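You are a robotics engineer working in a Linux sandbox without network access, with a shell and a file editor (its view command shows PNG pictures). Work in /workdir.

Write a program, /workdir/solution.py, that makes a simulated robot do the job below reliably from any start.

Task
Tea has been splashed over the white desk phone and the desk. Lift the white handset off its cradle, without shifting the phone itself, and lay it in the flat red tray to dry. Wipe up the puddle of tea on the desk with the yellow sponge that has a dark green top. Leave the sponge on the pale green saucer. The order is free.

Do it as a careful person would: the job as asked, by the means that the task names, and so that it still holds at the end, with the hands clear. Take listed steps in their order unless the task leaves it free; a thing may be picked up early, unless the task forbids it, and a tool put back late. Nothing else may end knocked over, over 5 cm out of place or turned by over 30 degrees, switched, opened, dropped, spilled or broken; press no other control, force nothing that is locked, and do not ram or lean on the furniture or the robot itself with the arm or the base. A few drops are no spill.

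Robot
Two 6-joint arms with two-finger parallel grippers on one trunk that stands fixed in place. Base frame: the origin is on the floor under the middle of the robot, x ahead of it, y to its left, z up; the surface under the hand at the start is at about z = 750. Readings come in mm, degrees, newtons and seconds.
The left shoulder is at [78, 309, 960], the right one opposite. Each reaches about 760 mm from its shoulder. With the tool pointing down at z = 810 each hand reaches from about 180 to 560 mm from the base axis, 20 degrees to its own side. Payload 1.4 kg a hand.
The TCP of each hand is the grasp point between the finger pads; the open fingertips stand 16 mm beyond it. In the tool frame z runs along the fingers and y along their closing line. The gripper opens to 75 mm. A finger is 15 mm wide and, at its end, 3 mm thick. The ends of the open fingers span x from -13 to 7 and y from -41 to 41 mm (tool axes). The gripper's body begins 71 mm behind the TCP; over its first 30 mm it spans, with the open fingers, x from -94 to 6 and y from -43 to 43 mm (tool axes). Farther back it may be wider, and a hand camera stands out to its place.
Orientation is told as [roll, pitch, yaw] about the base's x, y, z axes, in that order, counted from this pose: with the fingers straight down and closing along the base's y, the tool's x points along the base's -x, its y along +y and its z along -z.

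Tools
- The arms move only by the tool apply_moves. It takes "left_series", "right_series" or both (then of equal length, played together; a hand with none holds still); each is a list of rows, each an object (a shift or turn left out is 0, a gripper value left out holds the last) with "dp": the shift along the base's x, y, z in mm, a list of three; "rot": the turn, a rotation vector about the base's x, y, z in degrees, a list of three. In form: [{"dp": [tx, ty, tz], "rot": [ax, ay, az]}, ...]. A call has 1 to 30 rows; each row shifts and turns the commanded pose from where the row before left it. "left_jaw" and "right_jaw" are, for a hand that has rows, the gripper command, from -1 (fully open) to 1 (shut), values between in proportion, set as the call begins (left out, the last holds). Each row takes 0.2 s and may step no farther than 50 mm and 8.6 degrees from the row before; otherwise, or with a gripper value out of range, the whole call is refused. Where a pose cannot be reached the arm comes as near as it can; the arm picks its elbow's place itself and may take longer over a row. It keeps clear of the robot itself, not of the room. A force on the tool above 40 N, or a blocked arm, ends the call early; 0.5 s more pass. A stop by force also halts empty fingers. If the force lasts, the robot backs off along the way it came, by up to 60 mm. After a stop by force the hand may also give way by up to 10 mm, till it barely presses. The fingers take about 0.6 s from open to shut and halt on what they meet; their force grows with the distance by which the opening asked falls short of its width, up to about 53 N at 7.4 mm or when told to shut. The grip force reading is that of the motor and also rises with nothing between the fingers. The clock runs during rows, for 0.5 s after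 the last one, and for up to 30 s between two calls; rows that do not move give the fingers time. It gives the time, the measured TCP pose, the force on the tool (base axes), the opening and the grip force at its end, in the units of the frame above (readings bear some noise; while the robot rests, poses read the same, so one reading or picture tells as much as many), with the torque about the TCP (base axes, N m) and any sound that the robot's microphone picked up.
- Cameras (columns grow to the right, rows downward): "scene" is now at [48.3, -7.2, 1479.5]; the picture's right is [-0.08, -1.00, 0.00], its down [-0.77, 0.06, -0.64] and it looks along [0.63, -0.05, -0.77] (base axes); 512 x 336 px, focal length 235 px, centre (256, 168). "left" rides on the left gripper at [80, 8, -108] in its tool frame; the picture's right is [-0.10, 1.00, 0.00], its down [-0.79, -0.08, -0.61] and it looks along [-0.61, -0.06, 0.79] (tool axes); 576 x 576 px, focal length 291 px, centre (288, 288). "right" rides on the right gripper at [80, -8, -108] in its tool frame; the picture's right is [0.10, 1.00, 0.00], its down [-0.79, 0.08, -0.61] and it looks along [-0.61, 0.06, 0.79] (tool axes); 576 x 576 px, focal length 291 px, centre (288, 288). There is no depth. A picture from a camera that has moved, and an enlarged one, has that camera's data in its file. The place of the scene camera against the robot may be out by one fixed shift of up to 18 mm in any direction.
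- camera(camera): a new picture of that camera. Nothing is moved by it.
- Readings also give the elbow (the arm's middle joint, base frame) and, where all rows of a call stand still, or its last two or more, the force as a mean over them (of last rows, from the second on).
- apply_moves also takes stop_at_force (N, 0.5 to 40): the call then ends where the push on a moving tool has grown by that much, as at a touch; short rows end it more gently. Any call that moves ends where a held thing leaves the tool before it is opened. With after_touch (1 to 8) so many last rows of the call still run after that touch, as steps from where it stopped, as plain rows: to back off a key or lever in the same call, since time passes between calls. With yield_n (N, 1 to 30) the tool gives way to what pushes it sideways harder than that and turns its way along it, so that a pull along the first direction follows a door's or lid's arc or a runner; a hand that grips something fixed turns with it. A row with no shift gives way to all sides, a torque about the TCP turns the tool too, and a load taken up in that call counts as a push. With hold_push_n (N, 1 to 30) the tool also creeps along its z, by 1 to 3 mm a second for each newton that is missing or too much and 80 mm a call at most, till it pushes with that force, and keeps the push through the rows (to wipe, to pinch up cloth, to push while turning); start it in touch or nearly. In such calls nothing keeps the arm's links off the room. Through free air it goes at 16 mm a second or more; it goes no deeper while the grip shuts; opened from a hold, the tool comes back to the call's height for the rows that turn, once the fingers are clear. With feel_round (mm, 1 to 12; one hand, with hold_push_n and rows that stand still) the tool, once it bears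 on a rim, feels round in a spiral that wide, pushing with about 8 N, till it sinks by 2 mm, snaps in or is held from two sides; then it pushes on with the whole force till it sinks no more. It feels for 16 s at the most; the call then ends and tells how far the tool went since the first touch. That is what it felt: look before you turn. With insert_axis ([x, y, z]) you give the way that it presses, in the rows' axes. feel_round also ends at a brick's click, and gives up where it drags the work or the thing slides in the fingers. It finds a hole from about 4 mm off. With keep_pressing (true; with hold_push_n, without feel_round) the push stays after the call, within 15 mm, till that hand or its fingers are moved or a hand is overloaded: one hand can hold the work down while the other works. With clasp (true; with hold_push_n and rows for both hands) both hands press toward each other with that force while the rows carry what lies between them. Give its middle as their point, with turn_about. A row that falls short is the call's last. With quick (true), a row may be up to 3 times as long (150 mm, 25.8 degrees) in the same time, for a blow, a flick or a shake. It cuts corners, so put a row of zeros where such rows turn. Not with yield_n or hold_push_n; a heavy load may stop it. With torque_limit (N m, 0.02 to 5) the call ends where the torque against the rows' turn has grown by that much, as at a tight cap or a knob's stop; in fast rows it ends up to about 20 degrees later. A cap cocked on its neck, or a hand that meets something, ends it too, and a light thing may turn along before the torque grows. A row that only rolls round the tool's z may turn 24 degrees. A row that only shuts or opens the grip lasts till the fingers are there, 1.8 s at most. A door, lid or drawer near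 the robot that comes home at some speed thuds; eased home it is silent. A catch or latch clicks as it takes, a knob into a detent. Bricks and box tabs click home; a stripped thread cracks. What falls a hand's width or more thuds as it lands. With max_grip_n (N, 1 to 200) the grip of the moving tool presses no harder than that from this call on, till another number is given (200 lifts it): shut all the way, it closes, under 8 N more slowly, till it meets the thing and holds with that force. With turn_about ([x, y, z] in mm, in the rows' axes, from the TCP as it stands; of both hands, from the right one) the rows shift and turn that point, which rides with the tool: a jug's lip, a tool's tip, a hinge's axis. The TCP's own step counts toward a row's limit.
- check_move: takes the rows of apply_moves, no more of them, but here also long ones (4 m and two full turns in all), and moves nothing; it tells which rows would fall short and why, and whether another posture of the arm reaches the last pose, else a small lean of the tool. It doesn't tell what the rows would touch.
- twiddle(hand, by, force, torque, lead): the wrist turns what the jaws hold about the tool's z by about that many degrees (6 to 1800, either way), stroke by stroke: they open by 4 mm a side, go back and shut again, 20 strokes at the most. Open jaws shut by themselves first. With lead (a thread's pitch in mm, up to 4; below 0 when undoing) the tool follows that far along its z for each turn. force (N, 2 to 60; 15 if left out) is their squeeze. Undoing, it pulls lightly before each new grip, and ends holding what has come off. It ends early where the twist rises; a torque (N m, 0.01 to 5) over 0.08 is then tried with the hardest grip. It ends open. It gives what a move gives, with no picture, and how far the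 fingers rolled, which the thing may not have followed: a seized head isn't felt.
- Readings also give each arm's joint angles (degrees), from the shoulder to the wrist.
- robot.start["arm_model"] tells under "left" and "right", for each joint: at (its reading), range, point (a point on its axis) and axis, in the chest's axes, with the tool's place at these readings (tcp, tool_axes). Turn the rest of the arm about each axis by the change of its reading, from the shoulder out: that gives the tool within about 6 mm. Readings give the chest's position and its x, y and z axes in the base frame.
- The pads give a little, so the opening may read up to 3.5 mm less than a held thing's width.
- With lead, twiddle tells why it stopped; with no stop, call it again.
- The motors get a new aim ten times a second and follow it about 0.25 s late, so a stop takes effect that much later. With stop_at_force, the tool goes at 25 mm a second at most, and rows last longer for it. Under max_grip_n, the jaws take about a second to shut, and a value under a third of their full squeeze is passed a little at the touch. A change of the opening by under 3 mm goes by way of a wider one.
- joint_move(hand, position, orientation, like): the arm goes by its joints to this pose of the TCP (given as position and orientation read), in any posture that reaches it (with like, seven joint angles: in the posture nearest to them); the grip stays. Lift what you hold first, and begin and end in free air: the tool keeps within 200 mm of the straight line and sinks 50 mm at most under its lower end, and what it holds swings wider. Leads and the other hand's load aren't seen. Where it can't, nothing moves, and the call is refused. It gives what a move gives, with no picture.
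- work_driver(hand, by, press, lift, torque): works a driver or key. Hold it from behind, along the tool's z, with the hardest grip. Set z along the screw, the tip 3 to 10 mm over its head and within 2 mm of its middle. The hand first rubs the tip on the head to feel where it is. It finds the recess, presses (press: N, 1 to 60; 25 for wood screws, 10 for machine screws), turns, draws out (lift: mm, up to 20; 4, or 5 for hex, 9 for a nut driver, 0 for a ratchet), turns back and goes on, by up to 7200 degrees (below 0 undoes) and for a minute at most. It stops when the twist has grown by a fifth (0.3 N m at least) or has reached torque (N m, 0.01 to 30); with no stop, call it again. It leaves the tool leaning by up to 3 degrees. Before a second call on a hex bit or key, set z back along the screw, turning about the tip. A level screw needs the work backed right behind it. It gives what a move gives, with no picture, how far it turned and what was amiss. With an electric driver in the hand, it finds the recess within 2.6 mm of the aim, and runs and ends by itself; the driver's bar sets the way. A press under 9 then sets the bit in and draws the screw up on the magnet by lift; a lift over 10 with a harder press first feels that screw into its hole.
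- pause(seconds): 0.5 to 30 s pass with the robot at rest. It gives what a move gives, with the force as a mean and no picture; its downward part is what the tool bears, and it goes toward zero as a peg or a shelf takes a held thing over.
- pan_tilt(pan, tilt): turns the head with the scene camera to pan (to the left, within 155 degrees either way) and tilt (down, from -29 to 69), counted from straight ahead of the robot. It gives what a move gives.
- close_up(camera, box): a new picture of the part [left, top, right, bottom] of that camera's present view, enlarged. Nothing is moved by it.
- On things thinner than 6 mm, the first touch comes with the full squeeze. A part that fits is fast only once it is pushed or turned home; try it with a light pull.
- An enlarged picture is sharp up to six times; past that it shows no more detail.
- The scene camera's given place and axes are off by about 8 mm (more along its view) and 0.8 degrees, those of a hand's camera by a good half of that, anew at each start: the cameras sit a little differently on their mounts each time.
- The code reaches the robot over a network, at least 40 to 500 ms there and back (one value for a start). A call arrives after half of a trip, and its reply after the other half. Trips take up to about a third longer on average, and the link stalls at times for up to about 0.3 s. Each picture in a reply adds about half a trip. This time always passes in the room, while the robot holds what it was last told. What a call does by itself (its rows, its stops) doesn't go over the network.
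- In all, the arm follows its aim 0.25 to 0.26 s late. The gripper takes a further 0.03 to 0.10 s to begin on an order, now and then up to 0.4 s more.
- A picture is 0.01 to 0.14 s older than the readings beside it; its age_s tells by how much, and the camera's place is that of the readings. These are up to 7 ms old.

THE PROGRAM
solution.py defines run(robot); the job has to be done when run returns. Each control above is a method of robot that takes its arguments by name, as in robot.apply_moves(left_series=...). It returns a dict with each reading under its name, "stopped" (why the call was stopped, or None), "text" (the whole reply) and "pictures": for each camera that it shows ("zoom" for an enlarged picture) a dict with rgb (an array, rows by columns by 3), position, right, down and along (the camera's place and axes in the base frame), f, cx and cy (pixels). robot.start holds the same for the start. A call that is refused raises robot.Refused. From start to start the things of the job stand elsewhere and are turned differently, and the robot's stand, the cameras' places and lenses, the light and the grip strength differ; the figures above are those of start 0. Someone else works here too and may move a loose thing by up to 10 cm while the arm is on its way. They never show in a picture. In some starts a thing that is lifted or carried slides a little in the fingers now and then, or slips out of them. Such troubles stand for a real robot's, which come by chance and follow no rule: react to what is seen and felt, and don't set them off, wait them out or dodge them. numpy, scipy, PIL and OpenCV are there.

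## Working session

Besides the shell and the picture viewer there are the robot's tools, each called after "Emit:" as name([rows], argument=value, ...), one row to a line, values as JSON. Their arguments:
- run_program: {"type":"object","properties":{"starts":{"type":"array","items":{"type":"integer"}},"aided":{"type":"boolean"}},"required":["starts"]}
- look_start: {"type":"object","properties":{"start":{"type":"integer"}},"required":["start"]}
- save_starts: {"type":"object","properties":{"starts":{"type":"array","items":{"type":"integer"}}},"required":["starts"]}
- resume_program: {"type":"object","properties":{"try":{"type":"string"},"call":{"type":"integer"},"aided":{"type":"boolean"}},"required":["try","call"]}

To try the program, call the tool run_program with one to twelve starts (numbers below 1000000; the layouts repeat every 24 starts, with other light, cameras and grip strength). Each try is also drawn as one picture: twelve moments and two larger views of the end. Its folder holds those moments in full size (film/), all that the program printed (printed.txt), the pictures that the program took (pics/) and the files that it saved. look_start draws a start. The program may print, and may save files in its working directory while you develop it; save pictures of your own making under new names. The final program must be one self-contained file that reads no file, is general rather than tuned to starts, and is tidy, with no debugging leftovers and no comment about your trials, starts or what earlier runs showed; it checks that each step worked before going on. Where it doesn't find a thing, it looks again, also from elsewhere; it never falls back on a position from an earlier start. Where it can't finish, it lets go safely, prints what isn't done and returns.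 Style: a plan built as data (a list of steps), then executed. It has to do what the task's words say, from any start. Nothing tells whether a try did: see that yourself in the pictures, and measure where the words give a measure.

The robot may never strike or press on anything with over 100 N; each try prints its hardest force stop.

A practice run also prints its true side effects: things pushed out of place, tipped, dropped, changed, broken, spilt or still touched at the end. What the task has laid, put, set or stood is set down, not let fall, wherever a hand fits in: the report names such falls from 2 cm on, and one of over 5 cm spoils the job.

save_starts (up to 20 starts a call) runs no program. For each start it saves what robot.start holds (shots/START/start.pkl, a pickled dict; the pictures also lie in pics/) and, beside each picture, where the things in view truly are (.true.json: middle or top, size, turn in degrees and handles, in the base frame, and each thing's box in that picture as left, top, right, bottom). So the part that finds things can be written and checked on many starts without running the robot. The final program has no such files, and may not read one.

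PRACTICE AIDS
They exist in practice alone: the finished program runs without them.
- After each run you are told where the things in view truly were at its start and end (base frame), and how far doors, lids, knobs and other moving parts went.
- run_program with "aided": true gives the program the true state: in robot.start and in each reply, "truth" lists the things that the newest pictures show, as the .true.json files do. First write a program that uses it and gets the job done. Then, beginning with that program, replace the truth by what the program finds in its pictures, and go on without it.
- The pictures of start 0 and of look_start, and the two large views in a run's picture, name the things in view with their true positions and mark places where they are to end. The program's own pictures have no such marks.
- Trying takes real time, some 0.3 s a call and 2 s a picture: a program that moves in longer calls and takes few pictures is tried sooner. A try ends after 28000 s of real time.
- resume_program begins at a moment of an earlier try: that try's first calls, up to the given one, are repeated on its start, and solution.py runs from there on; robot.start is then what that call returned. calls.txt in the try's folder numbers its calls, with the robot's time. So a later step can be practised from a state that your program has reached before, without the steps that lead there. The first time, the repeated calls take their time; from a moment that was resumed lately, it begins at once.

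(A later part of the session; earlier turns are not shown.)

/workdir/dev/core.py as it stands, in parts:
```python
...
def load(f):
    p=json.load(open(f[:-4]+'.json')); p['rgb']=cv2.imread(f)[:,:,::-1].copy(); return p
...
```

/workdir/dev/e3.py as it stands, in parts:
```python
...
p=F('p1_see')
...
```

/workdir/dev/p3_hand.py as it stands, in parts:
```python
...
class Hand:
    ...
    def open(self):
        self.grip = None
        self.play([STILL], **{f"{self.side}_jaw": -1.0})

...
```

View /workdir/runs/026_start1008/film.png

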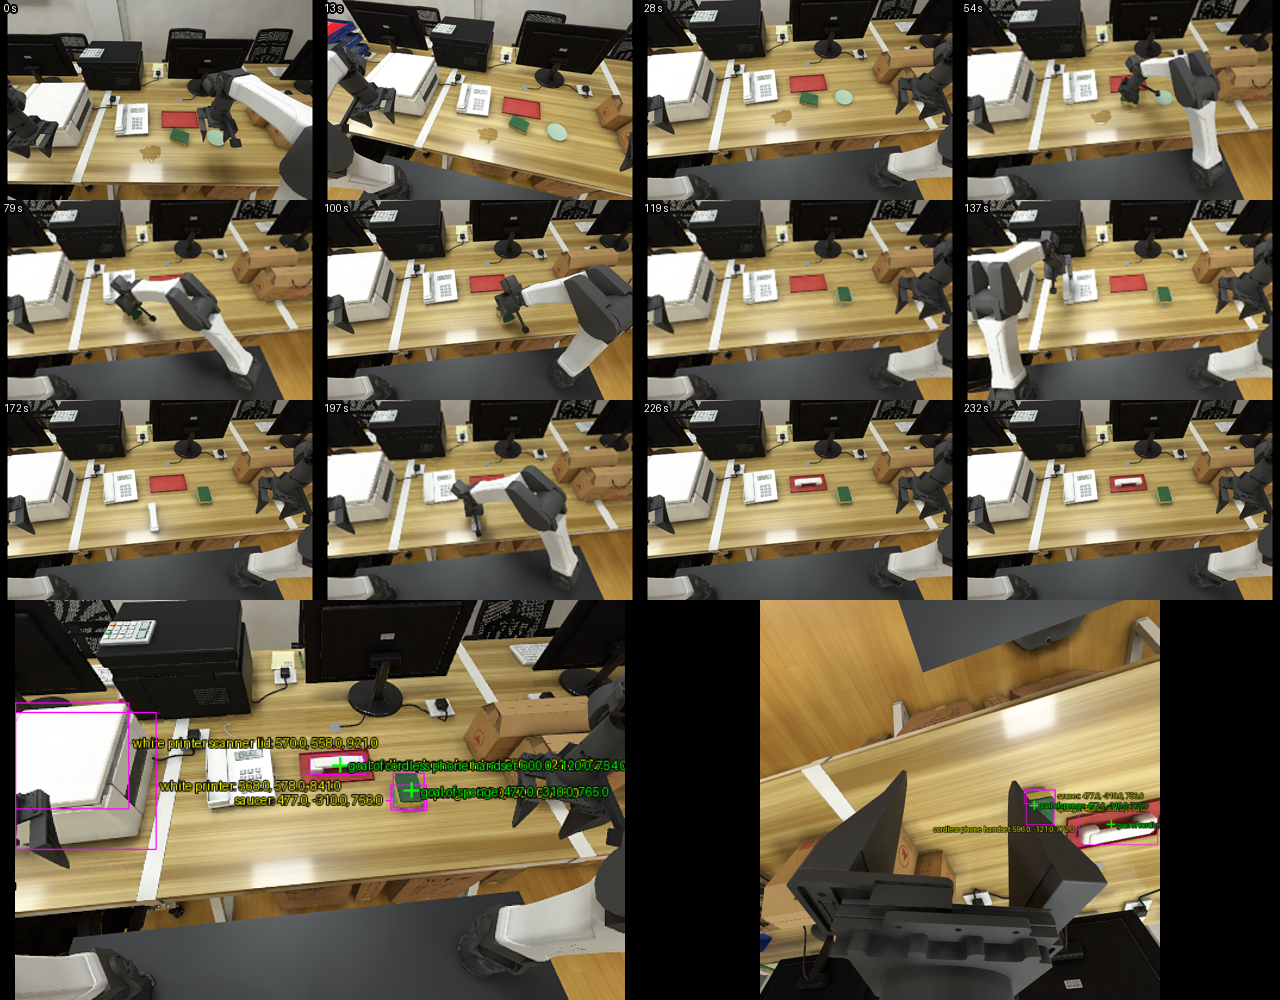

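```bash
cd /workdir && for d in runs/026_*; do echo "== $d"; cat $d/printed.txt; ls $d $d/film | tr '\n' ' '; echo; ls $d/pics | grep png | grep zoom | tr '\n' ' '; echo; done; head -30 runs/026_start1008/calls.txt | cut -c1-200
```

```text
== runs/026_start1008
runs/026_start1008: calls.txt film film.png pics printed.txt solution.py  runs/026_start1008/film: 00_0s.png 01_13s.png 02_28s.png 03_54s.png 04_79s.png 05_100s.png 06_119s.png 07_137s.png 08_172s.png 09_197s.png 10_226s.png 11_232s.png 
006_zoom.png 009_zoom.png 012_zoom.png 020_zoom.png 022_zoom.png 072_zoom.png 089_zoom.png 091_zoom.png 127_zoom.png 129_zoom.png 131_zoom.png 168_zoom.png 170_zoom.png 172_zoom.png 174_zoom.png 176_zoom.png 
== runs/026_start1009
runs/026_start1009: calls.txt film film.png pics printed.txt solution.py  runs/026_start1009/film: 00_0s.png 01_9s.png 02_22s.png 03_39s.png 04_61s.png 05_80s.png 06_96s.png 07_119s.png 08_137s.png 09_153s.png 10_180s.png 11_182s.png 
006_zoom.png 009_zoom.png 012_zoom.png 020_zoom.png 022_zoom.png 067_zoom.png 083_zoom.png 085_zoom.png 118_zoom.png 120_zoom.png 122_zoom.png 162_zoom.png 164_zoom.png 166_zoom.png 168_zoom.png 170_zoom.png 
== runs/026_start1010
runs/026_start1010: calls.txt film film.png pics printed.txt solution.py  runs/026_start1010/film: 00_0s.png 01_12s.png 02_26s.png 03_44s.png 04_68s.png 05_91s.png 06_103s.png 07_133s.png 08_151s.png 09_181s.png 10_197s.png 11_201s.png 
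006_zoom.png 009_zoom.png 012_zoom.png 020_zoom.png 022_zoom.png 065_zoom.png 081_zoom.png 083_zoom.png 121_zoom.png 123_zoom.png 125_zoom.png 166_zoom.png 168_zoom.png 170_zoom.png 172_zoom.png 174_zoom.png 
== runs/026_start1011
runs/026_start1011: calls.txt film film.png pics printed.txt solution.py  runs/026_start1011/film: 00_0s.png 01_10s.png 02_25s.png 03_48s.png 04_71s.png 05_92s.png 06_102s.png 07_130s.png 08_150s.png 09_181s.png 10_204s.png 11_208s.png 
006_zoom.png 009_zoom.png 012_zoom.png 020_zoom.png 022_zoom.png 067_zoom.png 083_zoom.png 085_zoom.png 122_zoom.png 124_zoom.png 126_zoom.png 173_zoom.png 175_zoom.png 177_zoom.png 179_zoom.png 181_zoom.png 
== runs/026_start1012
runs/026_start1012: calls.txt film film.png pics printed.txt solution.py  runs/026_start1012/film: 00_0s.png 01_11s.png 02_24s.png 03_50s.png 04_74s.png 05_97s.png 06_111s.png 07_126s.png 08_162s.png 09_179s.png 10_208s.png 11_210s.png 
006_zoom.png 009_zoom.png 012_zoom.png 020_zoom.png 022_zoom.png 088_zoom.png 103_zoom.png 105_zoom.png 144_zoom.png 146_zoom.png 148_zoom.png 182_zoom.png 184_zoom.png 186_zoom.png 188_zoom.png 190_zoom.png 
1 2.6 s apply_moves
2 5.6 s apply_moves
3 7.1 s pan_tilt
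4 7.4 s camera
5 8.0 s close_up
6 9.6 s pan_tilt
7 9.9 s camera
8 10.3 s close_up
9 12.2 s pan_tilt
10 12.5 s camera
11 13.0 s close_up
12 20.0 s apply_moves
13 20.2 s camera
14 25.3 s apply_moves
15 26.8 s pan_tilt
16 27.1 s camera
17 27.6 s close_up
18 28.3 s camera
19 28.7 s close_up
20 30.3 s check_move
21 34.6 s apply_moves
22 36.6 s apply_moves
23 36.9 s camera
24 37.6 s check_move
25 38.9 s apply_moves
26 40.9 s apply_moves
27 41.2 s camera
28 42.1 s check_move
29 43.3 s apply_moves
30 45.4 s apply_moves
```

```bash
cd /workdir && cat > dev/ba.py <<'EOF'
# before / after, top-down, of every try of a run
import sys, glob, json, numpy as np, cv2
from PIL import Image
rows=[]
def top(p):
    j=json.load(open(p[:-4]+'.json')); im=np.array(Image.open(p).convert('RGB'))
    ax=np.column_stack([j['right'],j['down'],j['along']])
    x,y=np.meshgrid(np.arange(700,200,-1.5),np.arange(380,-560,-1.5),indexing='ij')
    s=(np.dstack([x,y,np.full_like(x,750)])-j['position'])@ax
    px=(np.array([j['cx'],j['cy']])-.5+j['f']*s[...,:2]/s[...,2:]).astype(np.float32)
    return cv2.remap(im,px[...,0],px[...,1],cv2.INTER_CUBIC)
for d in sorted(sum([glob.glob(f'runs/{a}*') for a in sys.argv[1:]],[])):
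    z=sorted(glob.glob(d+'/pics/*_zoom.png'))
    a,b=top(z[0]),top(z[-2])
    cv2.putText(a,d[5:],(5,20),0,0.6,(255,0,0),2)
    rows.append(np.hstack([a,b]))
Image.fromarray(np.vstack(rows)).save('dev/ba.png')
EOF
cat runs/026_start1008/pics/006_zoom.json; python3 dev/ba.py 026
```

```text
{"position": [37.5, -8.7, 1467.7], "right": [-0.1047, -0.9945, 0.0], "down": [-0.8437, 0.0888, -0.5295], "along": [0.5265, -0.0554, -0.8483], "f": 337.5, "cx": 232.9, "cy": 141.4, "age_s": 0.11}
```

View /workdir/dev/ba.png

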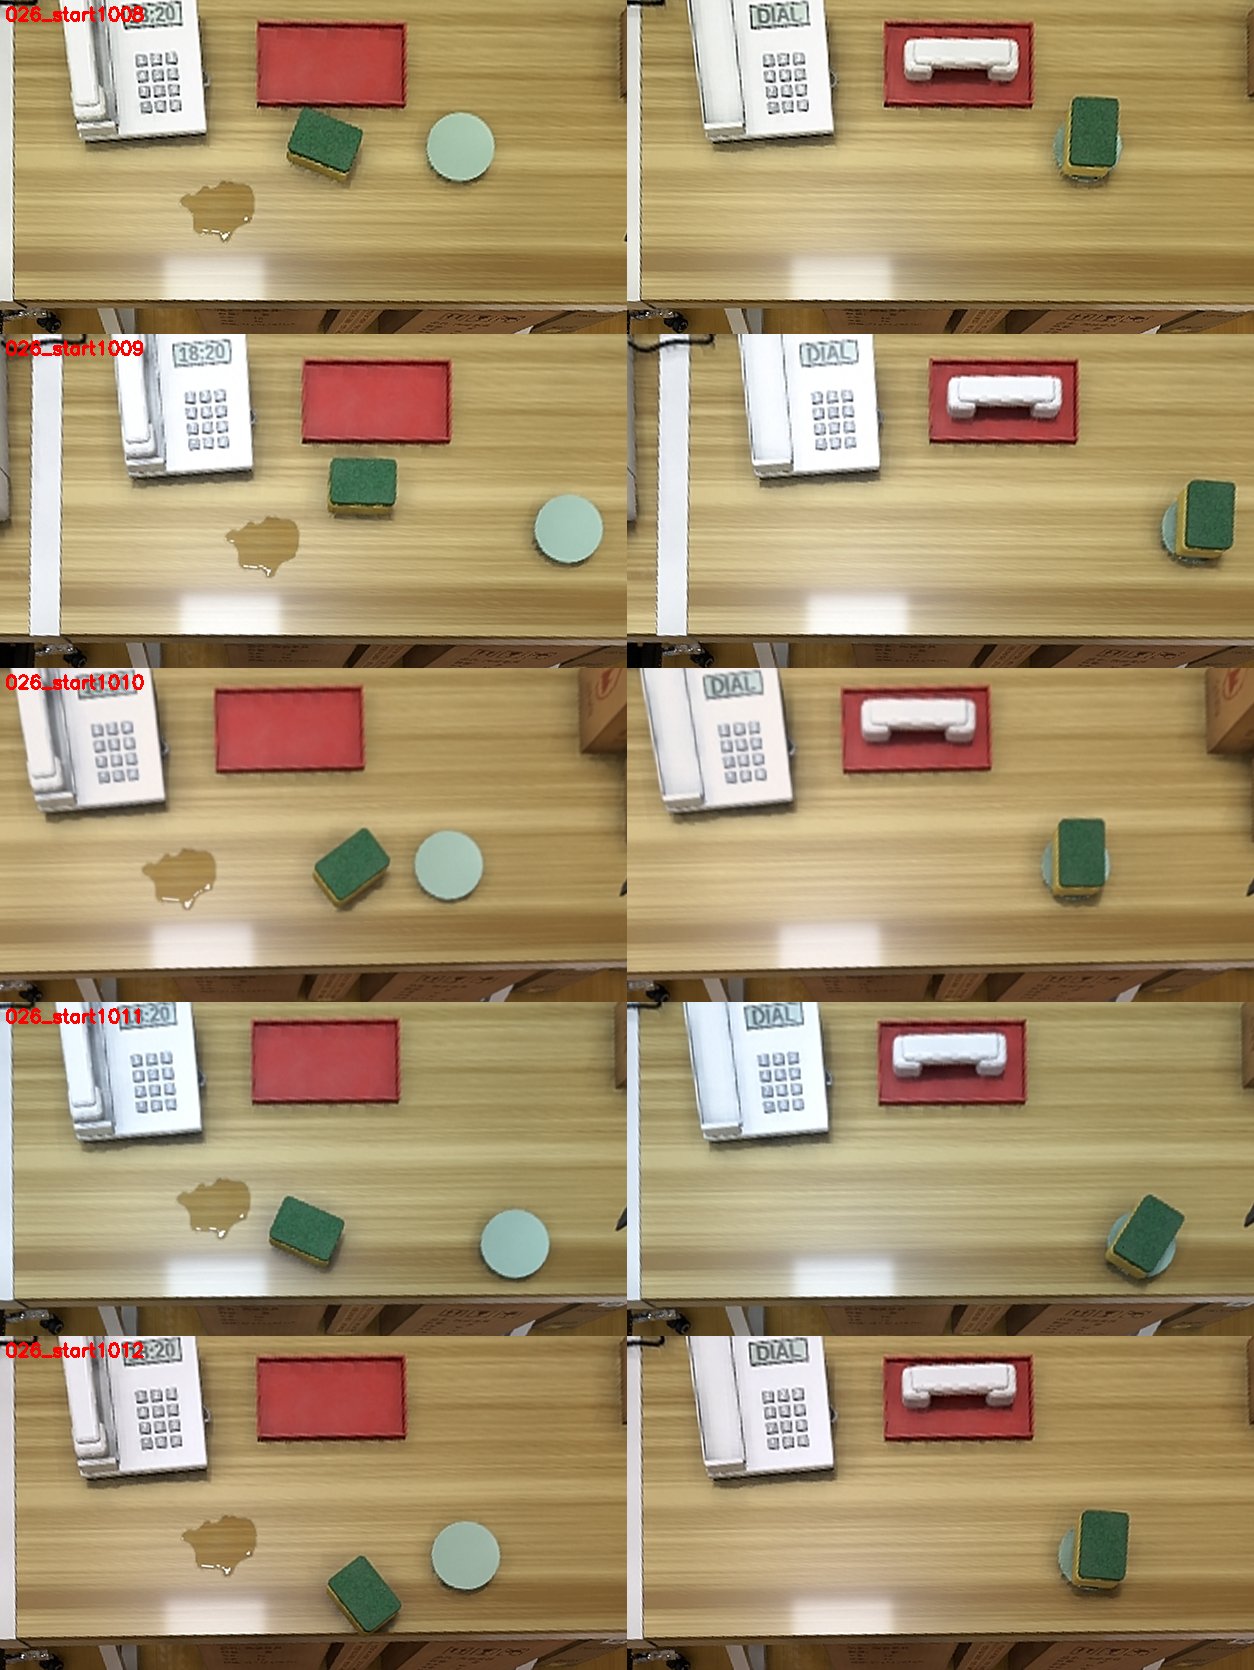

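Emit:
run_program(starts=[1013,1014,1015,1016,1017])

```text
start 1013: the program ran to its end; ended at 241 s after 164 calls; force stops 0; side effects: none; picture: runs/027_start1013/film.png
truly, at the start (base frame, mm): cordless phone handset middle [519.0, 175.0, 811.0], turned -87.0 degrees; void card tray bed top [550.0, -170.0, 754.0], turned -90.0 degrees; sponge middle [290.0, -131.0, 766.0]; saucer middle [456.0, -403.0, 756.0], turned -20.0 degrees; white printer scanner lid middle [520.0, 508.0, 921.0], turned to -0.0 degrees (shut 0.0, open 80.0); white printer middle [518.0, 528.0, 841.0], turned -178.0 degrees; void card tray middle [550.0, -170.0, 756.0], turned -90.0 degrees; desk phone star key middle [466.0, 97.0, 783.0], slid to -0.0 (shut 0.0, open 2.0); desk phone seven key middle [485.0, 98.0, 787.0], slid to -0.0 (shut 0.0, open 2.0); white printer cord middle [639.0, 308.0, 762.0]; desk phone four key middle [503.0, 99.0, 791.0], slid to -0.0 (shut 0.0, open 2.0); desk phone zero key middle [467.0, 76.0, 783.0], slid to -0.0 (shut 0.0, open 2.0); desk phone one key middle [522.0, 101.0, 796.0], slid to -0.0 (shut 0.0, open 2.0); desk phone eight key middle [486.0, 77.0, 788.0], slid to -0.0 (shut 0.0, open 2.0); desk phone middle [528.0, 110.0, 787.0], turned -87.0 degrees; desk phone five key middle [505.0, 78.0, 792.0], slid to -0.0 (shut 0.0, open 2.0)
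truly, at the end (base frame, mm): cordless phone handset middle [544.0, -168.0, 772.0], turned -1.0 degrees; void card tray bed top [550.0, -170.0, 754.0], turned -90.0 degrees; sponge middle [457.0, -409.0, 778.0]; saucer middle [456.0, -403.0, 756.0], turned -20.0 degrees; white printer scanner lid middle [520.0, 508.0, 921.0], turned to -0.0 degrees (shut 0.0, open 80.0); white printer middle [518.0, 528.0, 841.0], turned -178.0 degrees; gift box cord handle middle [372.0, -805.0, 891.0], turned to 138.0 degrees (shut -25.0, open 138.0)
truly, parts that move: white printer scanner lid turns from 0 (shut) to 80 (open) degrees: -0 at the start, -0 to -0 on the way, -0 at the end; desk phone star key slides from 0 (shut) to 2 (open) mm: -0 at the start, -0 to -0 on the way, -0 at the end; desk phone seven key slides from 0 (shut) to 2 (open) mm: -0 at the start, -0 to -0 on the way, -0 at the end; desk phone four key slides from 0 (shut) to 2 (open) mm: -0 at the start, -0 to -0 on the way, -0 at the end; desk phone zero key slides from 0 (shut) to 2 (open) mm: -0 at the start, -0 to -0 on the way, -0 at the end; desk phone one key slides from 0 (shut) to 2 (open) mm: -0 at the start, -0 to -0 on the way, -0 at the end; desk phone eight key slides from 0 (shut) to 2 (open) mm: -0 at the start, -0 to -0 on the way, -0 at the end; desk phone five key slides from 0 (shut) to 2 (open) mm: -0 at the start, -0 to -0 on the way, -0 at the end

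start 1014: the program ran to its end; ended at 187 s after 147 calls; force stops 0; side effects: none; picture: runs/027_start1014/film.png
truly, at the start (base frame, mm): cordless phone handset middle [569.0, 275.0, 811.0], turned -87.0 degrees; void card tray bed top [600.0, -70.0, 754.0], turned -90.0 degrees; sponge middle [353.0, -44.0, 766.0]; saucer middle [388.0, -260.0, 756.0], turned 126.0 degrees; white printer scanner lid middle [570.0, 608.0, 921.0], turned to -0.0 degrees (shut 0.0, open 80.0); white printer middle [568.0, 628.0, 841.0], turned -178.0 degrees; desk phone star key middle [516.0, 197.0, 783.0], slid to -0.0 (shut 0.0, open 2.0); desk phone zero key middle [517.0, 176.0, 783.0], slid to -0.0 (shut 0.0, open 2.0); desk phone hash key middle [518.0, 155.0, 784.0], slid to -0.0 (shut 0.0, open 2.0); void card tray middle [600.0, -70.0, 756.0], turned -90.0 degrees; desk phone nine key middle [537.0, 156.0, 788.0], slid to -0.0 (shut 0.0, open 2.0)
truly, at the end (base frame, mm): cordless phone handset middle [606.0, -66.0, 772.0], turned -1.0 degrees; void card tray bed top [600.0, -70.0, 754.0], turned -90.0 degrees; sponge middle [389.0, -259.0, 778.0]; saucer middle [388.0, -260.0, 756.0], turned 126.0 degrees; white printer scanner lid middle [570.0, 608.0, 921.0], turned to -0.0 degrees (shut 0.0, open 80.0); gift box middle [485.0, -706.0, 838.0], turned -91.0 degrees; white printer middle [568.0, 628.0, 841.0], turned -178.0 degrees; desk phone star key middle [516.0, 196.0, 783.0], slid to -0.0 (shut 0.0, open 2.0); desk phone seven key middle [534.0, 198.0, 787.0], slid to -0.0 (shut 0.0, open 2.0); desk phone zero key middle [517.0, 175.0, 783.0], slid to -0.0 (shut 0.0, open 2.0); desk phone four key middle [553.0, 199.0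, 791.0], slid to -0.0 (shut 0.0, open 2.0)
truly, parts that move: white printer scanner lid turns from 0 (shut) to 80 (open) degrees: -0 at the start, -0 to -0 on the way, -0 at the end; desk phone star key slides from 0 (shut) to 2 (open) mm: -0 at the start, -0 to -0 on the way, -0 at the end; desk phone zero key slides from 0 (shut) to 2 (open) mm: -0 at the start, -0 to -0 on the way, -0 at the end; desk phone hash key slides from 0 (shut) to 2 (open) mm: -0 at the start, -0 to -0 on the way, -0 at the end; desk phone nine key slides from 0 (shut) to 2 (open) mm: -0 at the start, -0 to -0 on the way, -0 at the end; desk phone seven key slides from 0 (shut) to 2 (open) mm: -0 at the start, -0 to -0 on the way, -0 at the end; desk phone four key slides from 0 (shut) to 2 (open) mm: -0 at the start, -0 to -0 on the way, -0 at the end; desk phone eight key slides from 0 (shut) to 2 (open) mm: -0 at the start, -0 to -0 on the way, -0 at the end

start 1015: the program ran to its end; ended at 243 s after 159 calls; force stops 0; side effects: none; picture: runs/027_start1015/film.png
truly, at the start (base frame, mm): cordless phone handset middle [569.0, 225.0, 811.0], turned -87.0 degrees; void card tray bed top [600.0, -120.0, 754.0], turned -90.0 degrees; sponge middle [438.0, -157.0, 766.0]; saucer middle [399.0, -330.0, 756.0], turned 68.0 degrees; white printer scanner lid middle [570.0, 558.0, 921.0], turned to -0.0 degrees (shut 0.0, open 80.0); white printer middle [568.0, 578.0, 841.0], turned -178.0 degrees; void card tray middle [600.0, -120.0, 756.0], turned -90.0 degrees; desk phone star key middle [516.0, 147.0, 783.0], slid to -0.0 (shut 0.0, open 2.0); desk phone hash key middle [518.0, 105.0, 784.0], slid to -0.0 (shut 0.0, open 2.0); desk phone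 seven key middle [535.0, 148.0, 787.0], slid to -0.0 (shut 0.0, open 2.0); desk phone nine key middle [537.0, 106.0, 788.0], slid to -0.0 (shut 0.0, open 2.0); desk phone zero key middle [517.0, 126.0, 783.0], slid to -0.0 (shut 0.0, open 2.0); desk phone four key middle [553.0, 149.0, 791.0], slid to -0.0 (shut 0.0, open 2.0); desk phone six key middle [556.0, 107.0, 792.0], slid to -0.0 (shut 0.0, open 2.0); desk phone eight key middle [536.0, 127.0, 788.0], slid to -0.0 (shut 0.0, open 2.0); desk phone one key middle [572.0, 151.0, 796.0], slid to -0.0 (shut 0.0, open 2.0)
truly, at the end (base frame, mm): cordless phone handset middle [603.0, -122.0, 772.0], turned -1.0 degrees; void card tray bed top [600.0, -120.0, 754.0], turned -90.0 degrees; sponge middle [396.0, -331.0, 778.0]; saucer middle [399.0, -330.0, 756.0], turned 68.0 degrees; white printer scanner lid middle [570.0, 558.0, 921.0], turned to -0.0 degrees (shut 0.0, open 80.0); white printer middle [568.0, 578.0, 841.0], turned -178.0 degrees; gift box cord handle middle [422.0, -755.0, 891.0], turned to 138.0 degrees (shut -25.0, open 138.0)
truly, parts that move: white printer scanner lid turns from 0 (shut) to 80 (open) degrees: -0 at the start, -0 to -0 on the way, -0 at the end; desk phone star key slides from 0 (shut) to 2 (open) mm: -0 at the start, -0 to -0 on the way, -0 at the end; desk phone hash key slides from 0 (shut) to 2 (open) mm: -0 at the start, -0 to -0 on the way, -0 at the end; desk phone seven key slides from 0 (shut) to 2 (open) mm: -0 at the start, -0 to -0 on the way, -0 at the end; desk phone nine key slides from 0 (shut) to 2 (open) mm: -0 at the start, -0 to -0 on the way, -0 at the end; desk phone zero key slides from 0 (shut) to 2 (open) mm: -0 at the start, -0 to -0 on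 the way, -0 at the end; desk phone four key slides from 0 (shut) to 2 (open) mm: -0 at the start, -0 to -0 on the way, -0 at the end; desk phone six key slides from 0 (shut) to 2 (open) mm: -0 at the start, -0 to -0 on the way, -0 at the end
Trouble: the right hand was stopped: out of reach

start 1016: the program ran to its end; ended at 201 s after 144 calls; force stops 0; side effects: none; picture: runs/027_start1016/film.png
truly, at the start (base frame, mm): cordless phone handset middle [569.0, 175.0, 811.0], turned -87.0 degrees; void card tray bed top [600.0, -170.0, 754.0], turned -90.0 degrees; sponge middle [337.0, -210.0, 766.0]; saucer middle [424.0, -391.0, 756.0], turned -37.0 degrees; white printer scanner lid middle [570.0, 508.0, 921.0], turned to -0.0 degrees (shut 0.0, open 80.0); white printer middle [568.0, 528.0, 841.0], turned -178.0 degrees; void card tray middle [600.0, -170.0, 756.0], turned -90.0 degrees; white printer cord middle [689.0, 308.0, 762.0]; desk phone star key middle [516.0, 97.0, 783.0], slid to -0.0 (shut 0.0, open 2.0); desk phone seven key middle [535.0, 98.0, 787.0], slid to -0.0 (shut 0.0, open 2.0); desk phone four key middle [553.0, 99.0, 791.0], slid to -0.0 (shut 0.0, open 2.0); desk phone one key middle [572.0, 101.0, 796.0], slid to -0.0 (shut 0.0, open 2.0); desk phone zero key middle [517.0, 76.0, 783.0], slid to -0.0 (shut 0.0, open 2.0); desk phone middle [578.0, 110.0, 787.0], turned -87.0 degrees; desk phone eight key middle [536.0, 77.0, 788.0], slid to -0.0 (shut 0.0, open 2.0); desk phone five key middle [555.0, 78.0, 792.0], slid to -0.0 (shut 0.0, open 2.0)
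truly, at the end (base frame, mm): cordless phone handset middle [604.0, -169.0, 772.0], turned -1.0 degrees; void card tray bed top [600.0, -170.0, 754.0], turned -90.0 degrees; sponge middle [423.0, -393.0, 778.0]; saucer middle [424.0, -391.0, 756.0], turned -37.0 degrees; white printer scanner lid middle [570.0, 508.0, 921.0], turned to -0.0 degrees (shut 0.0, open 80.0); white printer middle [568.0, 528.0, 841.0], turned -178.0 degrees; gift box cord handle middle [422.0, -805.0, 891.0], turned to 138.0 degrees (shut -25.0, open 138.0)
truly, parts that move: white printer scanner lid turns from 0 (shut) to 80 (open) degrees: -0 at the start, -0 to -0 on the way, -0 at the end; desk phone star key slides from 0 (shut) to 2 (open) mm: -0 at the start, -0 to -0 on the way, -0 at the end; desk phone seven key slides from 0 (shut) to 2 (open) mm: -0 at the start, -0 to -0 on the way, -0 at the end; desk phone four key slides from 0 (shut) to 2 (open) mm: -0 at the start, -0 to -0 on the way, -0 at the end; desk phone one key slides from 0 (shut) to 2 (open) mm: -0 at the start, -0 to -0 on the way, -0 at the end; desk phone zero key slides from 0 (shut) to 2 (open) mm: -0 at the start, -0 to -0 on the way, -0 at the end; desk phone eight key slides from 0 (shut) to 2 (open) mm: -0 at the start, -0 to -0 on the way, -0 at the end; desk phone five key slides from 0 (shut) to 2 (open) mm: -0 at the start, -0 to -0 on the way, -0 at the end

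start 1017: the program ran to its end; ended at 194 s after 155 calls; force stops 0; side effects: none; picture: runs/027_start1017/film.png
truly, at the start (base frame, mm): cordless phone handset middle [569.0, 225.0, 811.0], turned -87.0 degrees; void card tray bed top [600.0, -120.0, 754.0], turned -90.0 degrees; sponge middle [298.0, -61.0, 766.0]; saucer middle [308.0, -361.0, 756.0], turned 62.0 degrees; white printer scanner lid middle [570.0, 558.0, 921.0], turned to -0.0 degrees (shut 0.0, open 80.0); white printer middle [568.0, 578.0, 841.0], turned -178.0 degrees; void card tray middle [600.0, -120.0, 756.0], turned -90.0 degrees; desk phone star key middle [516.0, 147.0, 783.0], slid to -0.0 (shut 0.0, open 2.0); desk phone hash key middle [518.0, 105.0, 784.0], slid to -0.0 (shut 0.0, open 2.0); desk phone seven key middle [535.0, 148.0, 787.0], slid to -0.0 (shut 0.0, open 2.0); desk phone zero key middle [517.0, 126.0, 783.0], slid to -0.0 (shut 0.0, open 2.0); desk phone nine key middle [537.0, 106.0, 788.0], slid to -0.0 (shut 0.0, open 2.0); desk phone four key middle [553.0, 149.0, 791.0], slid to -0.0 (shut 0.0, open 2.0); desk phone eight key middle [536.0, 127.0, 788.0], slid to -0.0 (shut 0.0, open 2.0); desk phone one key middle [572.0, 151.0, 796.0], slid to -0.0 (shut 0.0, open 2.0); desk phone six key middle [556.0, 107.0, 792.0], slid to -0.0 (shut 0.0, open 2.0)
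truly, at the end (base frame, mm): cordless phone handset middle [601.0, -115.0, 772.0], turned -2.0 degrees; void card tray bed top [600.0, -120.0, 754.0], turned -90.0 degrees; sponge middle [311.0, -361.0, 778.0]; saucer middle [308.0, -361.0, 756.0], turned 62.0 degrees; white printer scanner lid middle [570.0, 558.0, 921.0], turned to -0.0 degrees (shut 0.0, open 80.0); white printer middle [568.0, 578.0, 841.0], turned -178.0 degrees; gift box cord handle middle [422.0, -755.0, 891.0], turned to 138.0 degrees (shut -25.0, open 138.0)
truly, parts that move: white printer scanner lid turns from 0 (shut) to 80 (open) degrees: -0 at the start, -0 to -0 on the way, -0 at the end; desk phone star key slides from 0 (shut) to 2 (open) mm: -0 at the start, -0 to -0 on the way, -0 at the end; desk phone hash key slides from 0 (shut) to 2 (open) mm: -0 at the start, -0 to -0 on the way, -0 at the end; desk phone seven key slides from 0 (shut) to 2 (open) mm: -0 at the start, -0 to -0 on the way, -0 at the end; desk phone zero key slides from 0 (shut) to 2 (open) mm: -0 at the start, -0 to -0 on the way, -0 at the end; desk phone nine key slides from 0 (shut) to 2 (open) mm: -0 at the start, -0 to -0 on the way, -0 at the end; desk phone four key slides from 0 (shut) to 2 (open) mm: -0 at the start, -0 to -0 on the way, -0 at the end; desk phone eight key slides from 0 (shut) to 2 (open) mm: -0 at the start, -0 to -0 on the way, -0 at the end
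```

```bash
cd /workdir && python3 dev/ba.py 027; for d in runs/027_*; do echo "== $d"; cat $d/printed.txt; done; cut -c1-60 runs/027_start1015/calls.txt | sed -n '95,160p' | awk '{printf "%s:%s:%s ", $1,$2,substr($4,1,5)}'
```

```text
== runs/027_start1013
== runs/027_start1014
== runs/027_start1015
Trouble: the right hand was stopped: out of reach
== runs/027_start1016
== runs/027_start1017
95:156.3:apply 96:157.8:apply 97:160.7:apply 98:161.9:apply 99:164.2:apply 100:166.4:apply 101:167.5:apply 102:169.1:apply 103:170.6:apply 104:171.6:apply 105:172.7:apply 106:174.1:apply 107:176.2:apply 108:177.6:apply 109:182.3:apply 110:182.6:camer 111:183.0:close 112:184.5:camer 113:185.0:close 114:185.6:camer 115:186.1:close 116:187.6:check 117:187.9:check 118:191.1:apply 119:193.2:apply 120:193.6:camer 121:194.3:check 122:195.6:apply 123:197.6:apply 124:197.9:camer 125:198.7:check 126:200.0:apply 127:202.1:apply 128:202.4:camer 129:204.9:apply 130:208.1:apply 131:209.7:apply 132:211.2:apply 133:211.7:check 134:212.0:check 135:212.3:check 136:212.7:check 137:216.5:apply 138:218.1:apply 139:218.4:camer 140:220.5:apply 141:222.2:apply 142:222.5:camer 143:224.7:apply 144:225.7:apply 145:226.7:apply 146:228.0:apply 147:230.0:apply 148:231.5:apply 149:236.5:apply 150:236.8:camer 151:237.3:close 152:238.3:camer 153:238.8:close 154:239.4:camer 155:239.8:close 156:240.4:camer 157:240.9:close 158:242.4:camer 159:242.9:close 
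```

View /workdir/dev/ba.png

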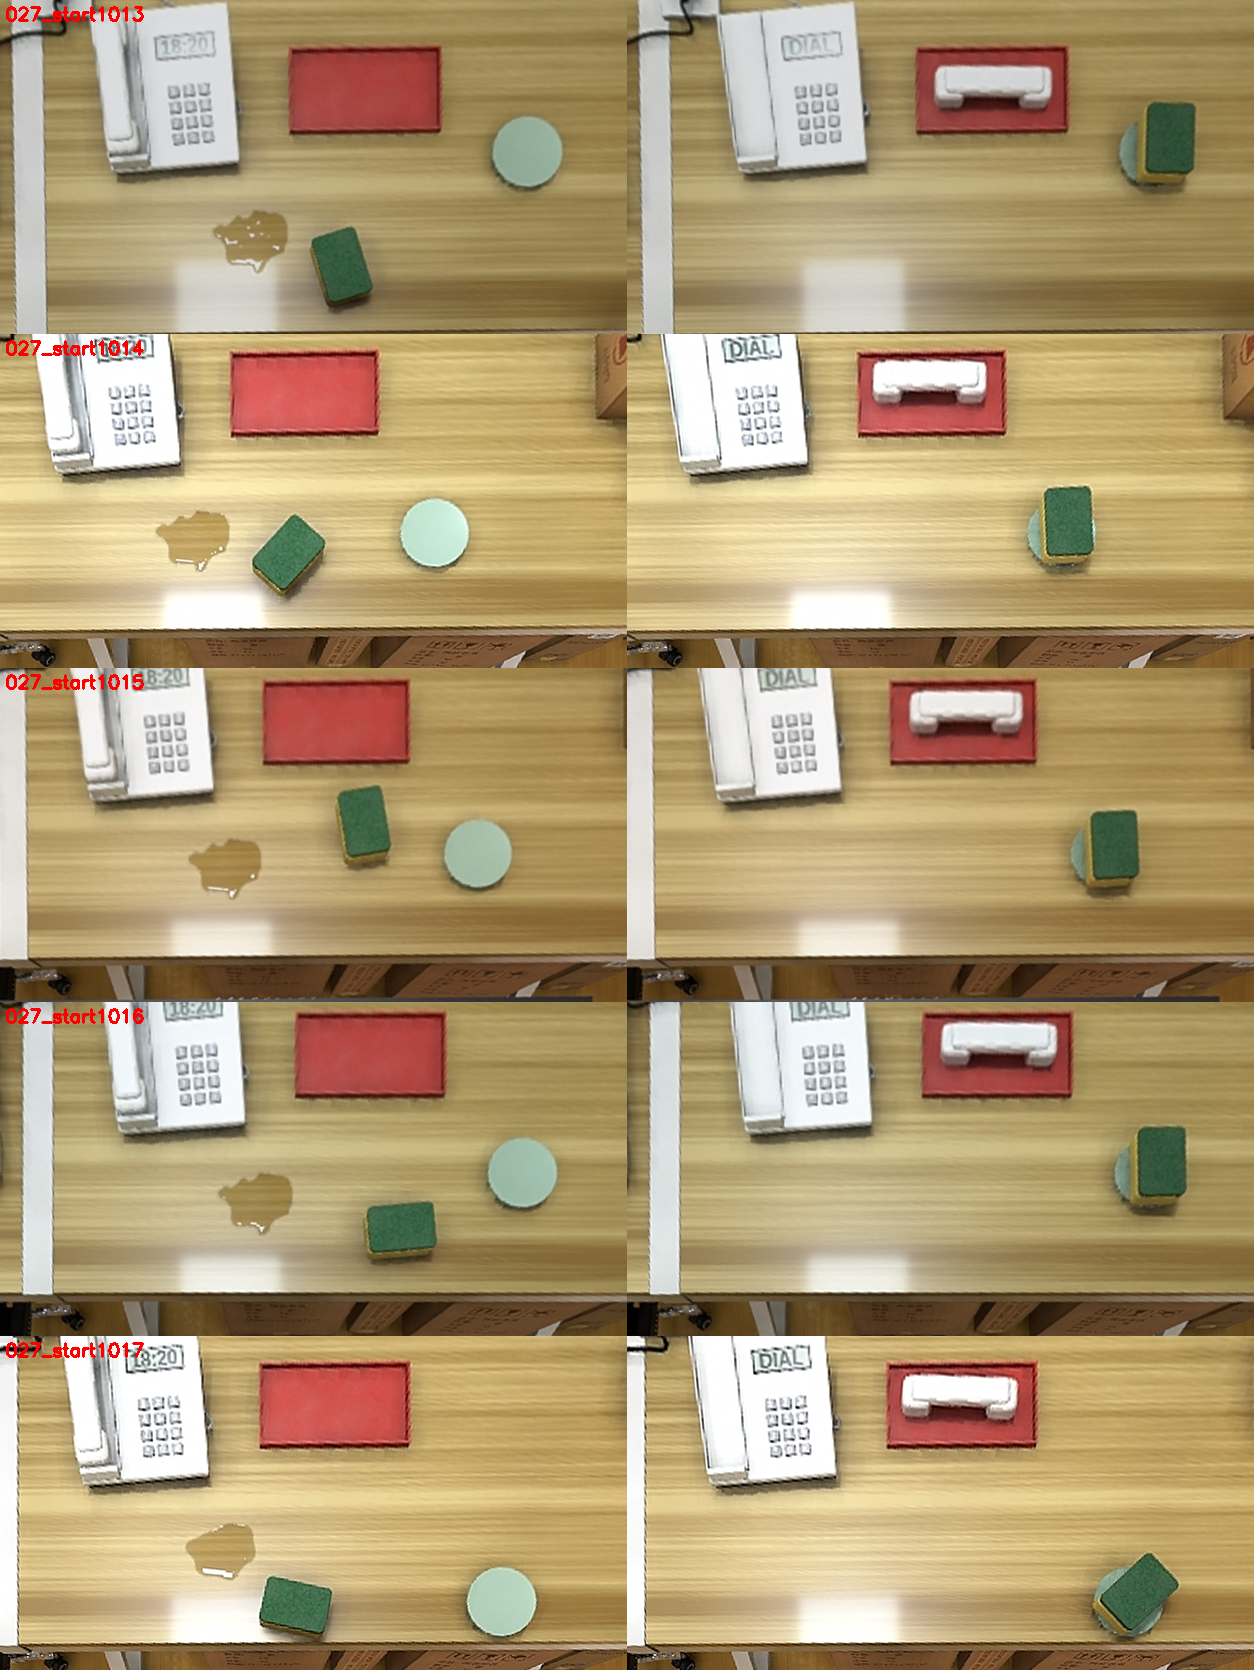

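View /workdir/runs/027_start1015/film.png

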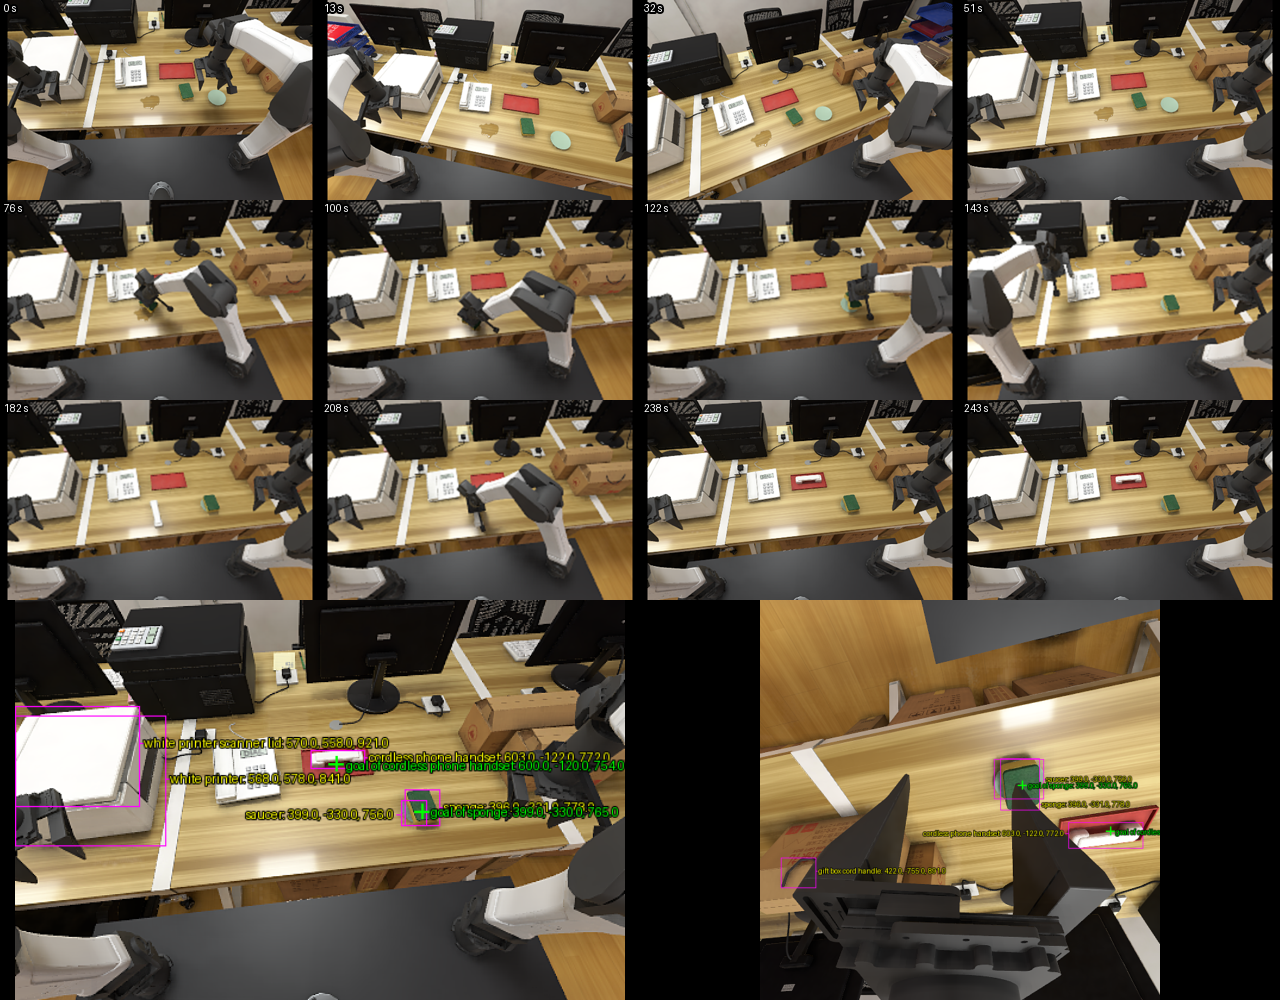

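```bash
cd /workdir && head -32 runs/027_start1015/calls.txt | tr '\n' ';'; echo; ls runs/027_start1015/pics | grep png | head -24 | tr '\n' ' '; echo; grep -h "out of reach" runs/0*/log.txt | cut -c1-500 | tail -12; for r in 024_start29 025_start64; do sed -n 1,24p runs/$r/log.txt | cut -c1-260; done
```

```text
1 2.6 s apply_moves;2 5.7 s apply_moves;3 7.1 s pan_tilt;4 7.4 s camera;5 7.9 s close_up;6 9.6 s pan_tilt;7 10.0 s camera;8 10.4 s close_up;9 12.3 s pan_tilt;10 12.6 s camera;11 13.1 s close_up;12 20.4 s apply_moves;13 21.4 s apply_moves;14 22.4 s apply_moves;15 28.0 s apply_moves;16 29.5 s pan_tilt;17 29.9 s camera;18 30.4 s close_up;19 32.0 s pan_tilt;20 32.4 s camera;21 32.8 s close_up;22 34.7 s pan_tilt;23 35.0 s camera;24 35.5 s close_up;25 42.6 s apply_moves;26 43.0 s camera;27 48.1 s apply_moves;28 49.6 s pan_tilt;29 50.0 s camera;30 50.5 s close_up;31 51.1 s camera;32 51.6 s close_up;
000_left.png 000_right.png 000_scene.png 005_scene.png 006_zoom.png 008_scene.png 009_zoom.png 011_scene.png 012_zoom.png 020_scene.png 021_zoom.png 023_scene.png 024_zoom.png 026_scene.png 027_zoom.png 030_right.png 034_scene.png 035_zoom.png 036_scene.png 037_zoom.png 042_right.png 046_right.png 081_scene.png 082_zoom.png 
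!!!!! Trouble in trying to leave the sponge on the saucer: the right hand was stopped: out of reach
240 apply_moves right_series=6r [ -4.5   2.6 -40.8] -> t296.7 [292.2   2.3 803.2] [-6.1 25.  -0.3] F[0.7, 0.7, 2.0] gap75.2 f0.0 TEXT right hand out of reach, approached as far as the arm can: row 2 (row 2: the arm would meet the robot's body; short by 7.0 mm and 0.0 degrees)
!!!!! Trouble in trying to lay the handset in the tray: the right hand was stopped: out of reach
96 apply_moves left_series=22r [  35.9 -432.8    0. ] -> t126.2 [ 400.6 -116.2  818.1] [ 0.6 15.1 -0.1] F[-4.6, 7.5, -0.5] gap35.7 f28.0 TEXT left hand out of reach, approached as far as the arm can: row 20 (row 20: the arm can't take that pose from this posture; short by 5.0 mm and 0.0 degrees)
!!!!! Trouble: the left hand was stopped: out of reach
99 apply_moves left_series=3r [  5.4 -43.8 -18.1] -> t129.6 [ 400.5 -116.   831.4] [ 0.5 15.3 -0.4] F[-0.2, 1.8, 0.4] gap35.7 f28.5 TEXT left hand out of reach, approached as far as the arm can: row 1 (row 1: the arm can't take that pose from this posture; short by 17.0 mm and 0.0 degrees)
!!!!! Trouble: the left hand was stopped: out of reach
147 apply_moves right_series=4r [  0.   0. -22.] -> t236.6 [196.7 -70.5 877.7] [89.5 -0.5 -0.1] F[1.3, -0.1, 1.3] gap74.7 f0.1 TEXT right hand out of reach, approached as far as the arm can: row 3 (row 3: the arm would meet the robot's body; short by 6.0 mm and 0.0 degrees)
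!!!!! Trouble: the right hand was stopped: out of reach
37 apply_moves right_series=6r [ 0.  0. 45.] -> t62.2 [354.5 115.  822.7] [0.3 1.4 2. ] F[-2.6, -2.4, 1.9] gap75.1 f0.0 TEXT right hand out of reach, approached as far as the arm can: row 6 (row 6: joint 4 at its end (1 is at the shoulder); short by 6.0 mm and 0.0 degrees)
!!!!! Trouble: the right hand was stopped: out of reach
40 apply_moves right_series=6r [ 0.  0. 60.] -> t65.5 [351.9 112.1 828.1] [0.3 1.  1.4] F[-0.9, -2.1, 2.7] gap75.1 f0.1 TEXT right hand out of reach, approached as far as the arm can: row 1 (row 1: joint 4 at its end (1 is at the shoulder); short by 3.0 mm and 0.0 degrees)
===== find the phone and the puddle
1 apply_moves left_series=7r [-66.8  10.5  73.8] -> t2.1 [ 229.1  418.4 1010.3] [19.8  0.3 -0.1] F[-0.6, -0.8, -0.5] gap75.1 f0.0
2 apply_moves right_series=7r [-141.6  -91.1   71.9] -> t4.0 [ 230.7 -416.9 1011. ] [-20.1   0.1  -0.1] F[-2.8, 0.8, -2.9] gap75.2 f0.0
3 pan_tilt pan=-6.0 tilt=58.0
4 camera camera=scene handset=[519.0, 175.0, 811.0] y-87.0 t13 sponge=[290.0, -131.0, 766.0] top782.0 saucer=[456.0, -403.0, 756.0]
5 close_up camera=scene box=[84, 93, 462, 283] handset=[519.0, 175.0, 811.0] y-87.0 t13 sponge=[290.0, -131.0, 766.0] top782.0 saucer=[456.0, -403.0, 756.0]
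6 pan_tilt pan=-22.0 tilt=52.0
7 camera camera=scene handset=[519.0, 175.0, 811.0] y-87.0 t13 sponge=[290.0, -131.0, 766.0] top782.0 saucer=[456.0, -403.0, 756.0]
8 close_up camera=scene box=[33, 106, 410, 336] handset=[519.0, 175.0, 811.0] y-87.0 t13 sponge=[290.0, -131.0, 766.0] top782.0 saucer=[456.0, -403.0, 756.0]
9 pan_tilt pan=12.0 tilt=52.0
10 camera camera=scene handset=[519.0, 175.0, 811.0] y-87.0 t13 sponge=[290.0, -131.0, 766.0] top782.0 saucer=[456.0, -403.0, 756.0]
11 close_up camera=scene box=[123, 121, 512, 336] handset=[519.0, 175.0, 811.0] y-87.0 t13 sponge=[290.0, -131.0, 766.0] top782.0 saucer=[456.0, -403.0, 756.0]
      find_phone  (array([475.5,  73.4, 750. ]), np.float64(3.9))
      find_puddle  1230 pts [327.9 -11.3 750. ]
12 apply_moves right_series=13r [  87.7  397.7 -195. ] -> t15.2 [315.7 -24.1 817.4] [46.4 21.8 -0.2] F[-4.4, -4.5, 0.6] gap75.2 f0.1
13 camera camera=right handset=[519.0, 175.0, 811.0] y-87.0 t13 sponge=[290.0, -131.0, 766.0] top782.0 saucer=[456.0, -403.0, 756.0] key=[505.0, 78.0, 792.0]
      puddle_shift  [10. -4.  0.]
===== result True
===== wipe up the tea
14 apply_moves right_series=18r [ -87.7 -397.7  195. ] -> t19.6 [ 228.4 -419.4 1008.9] [-20.1   0.   -0.1] F[-3.3, 3.1, -4.5] gap75.2 f0.0
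15 pan_tilt pan=-6.0 tilt=58.0
16 camera camera=scene handset=[519.0, 175.0, 811.0] y-87.0 t13 sponge=[290.0, -131.0, 766.0] top782.0 saucer=[456.0, -403.0, 756.0]
17 close_up camera=scene box=[187, 154, 312, 273] handset=[519.0, 175.0, 811.0] y-87.0 t13 sponge=[290.0, -131.0, 766.0] top782.0 saucer=[456.0, -403.0, 756.0]
      tea_left  1421 pts [334.4 -17.2 750. ]
===== find the phone and the puddle
1 apply_moves left_series=11r [-42.4 -28.3  -1.8] -> t3.0 [ 228.1  418.8 1009.1] [20.3 -0.  -0.3] F[-3.4, -1.2, -2.5] gap75.0 f0.1
2 apply_moves right_series=15r [ -62.2 -260.   -11.5] -> t7.0 [ 227.5 -418.6 1008.4] [-20.2  -0.   -0.1] F[0.8, -0.8, -0.4] gap74.9 f0.0
3 pan_tilt pan=-6.0 tilt=58.0
4 camera camera=scene handset=[569.0, 275.0, 811.0] y-87.0 t13 sponge=[341.0, -163.0, 766.0] top782.0 saucer=[529.0, -276.0, 756.0]
5 close_up camera=scene box=[103, 101, 439, 270] handset=[569.0, 275.0, 811.0] y-87.0 t13 sponge=[341.0, -163.0, 766.0] top782.0 saucer=[529.0, -276.0, 756.0]
6 pan_tilt pan=-22.0 tilt=52.0
7 camera camera=scene handset=[569.0, 275.0, 811.0] y-87.0 t13 sponge=[341.0, -163.0, 766.0] top782.0 saucer=[529.0, -276.0, 756.0]
8 close_up camera=scene box=[58, 113, 393, 336] handset=[569.0, 275.0, 811.0] y-87.0 t13 sponge=[341.0, -163.0, 766.0] top782.0 saucer=[529.0, -276.0, 756.0]
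9 pan_tilt pan=12.0 tilt=52.0
10 camera camera=scene handset=[569.0, 275.0, 811.0] y-87.0 t13 sponge=[341.0, -163.0, 766.0] top782.0 saucer=[529.0, -276.0, 756.0]
11 close_up camera=scene box=[139, 126, 509, 336] handset=[569.0, 275.0, 811.0] y-87.0 t13 sponge=[341.0, -163.0, 766.0] top782.0 saucer=[529.0, -276.0, 756.0]
      find_phone  (array([567.5, 187.2, 750. ]), np.float64(4.4))
      find_puddle  1594 pts [409.   98.9 750. ]
12 apply_moves right_series=17r [ 169.2  507.6 -195. ] -> t23.1 [400.1  86.4 820.8] [48.4 22.5 -0.1] F[-7.3, -6.0, 1.0] gap74.9 f0.1
13 camera camera=right handset=[569.0, 275.0, 811.0] y-87.0 t13 sponge=[341.0, -163.0, 766.0] top782.0 saucer=[529.0, -276.0, 756.0] key=[555.0, 178.0, 792.0]
      puddle_shift  [-20.   0.   0.]
===== result True
===== wipe up the tea
14 apply_moves right_series=21r [-169.2 -507.6  195. ] -> t28.9 [ 228.4 -419.5 1008.8] [-20.4  -0.    0. ] F[-3.4, 3.0, -3.9] gap74.9 f0.0
15 pan_tilt pan=-6.0 tilt=58.0
16 camera camera=scene handset=[569.0, 275.0, 811.0] y-87.0 t13 sponge=[341.0, -163.0, 766.0] top782.0 saucer=[529.0, -276.0, 756.0]
17 close_up camera=scene box=[159, 142, 265, 238] handset=[569.0, 275.0, 811.0] y-87.0 t13 sponge=[341.0, -163.0, 766.0] top782.0 saucer=[529.0, -276.0, 756.0]
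      tea_left  1626 pts [388.4  98.6 750. ]
```

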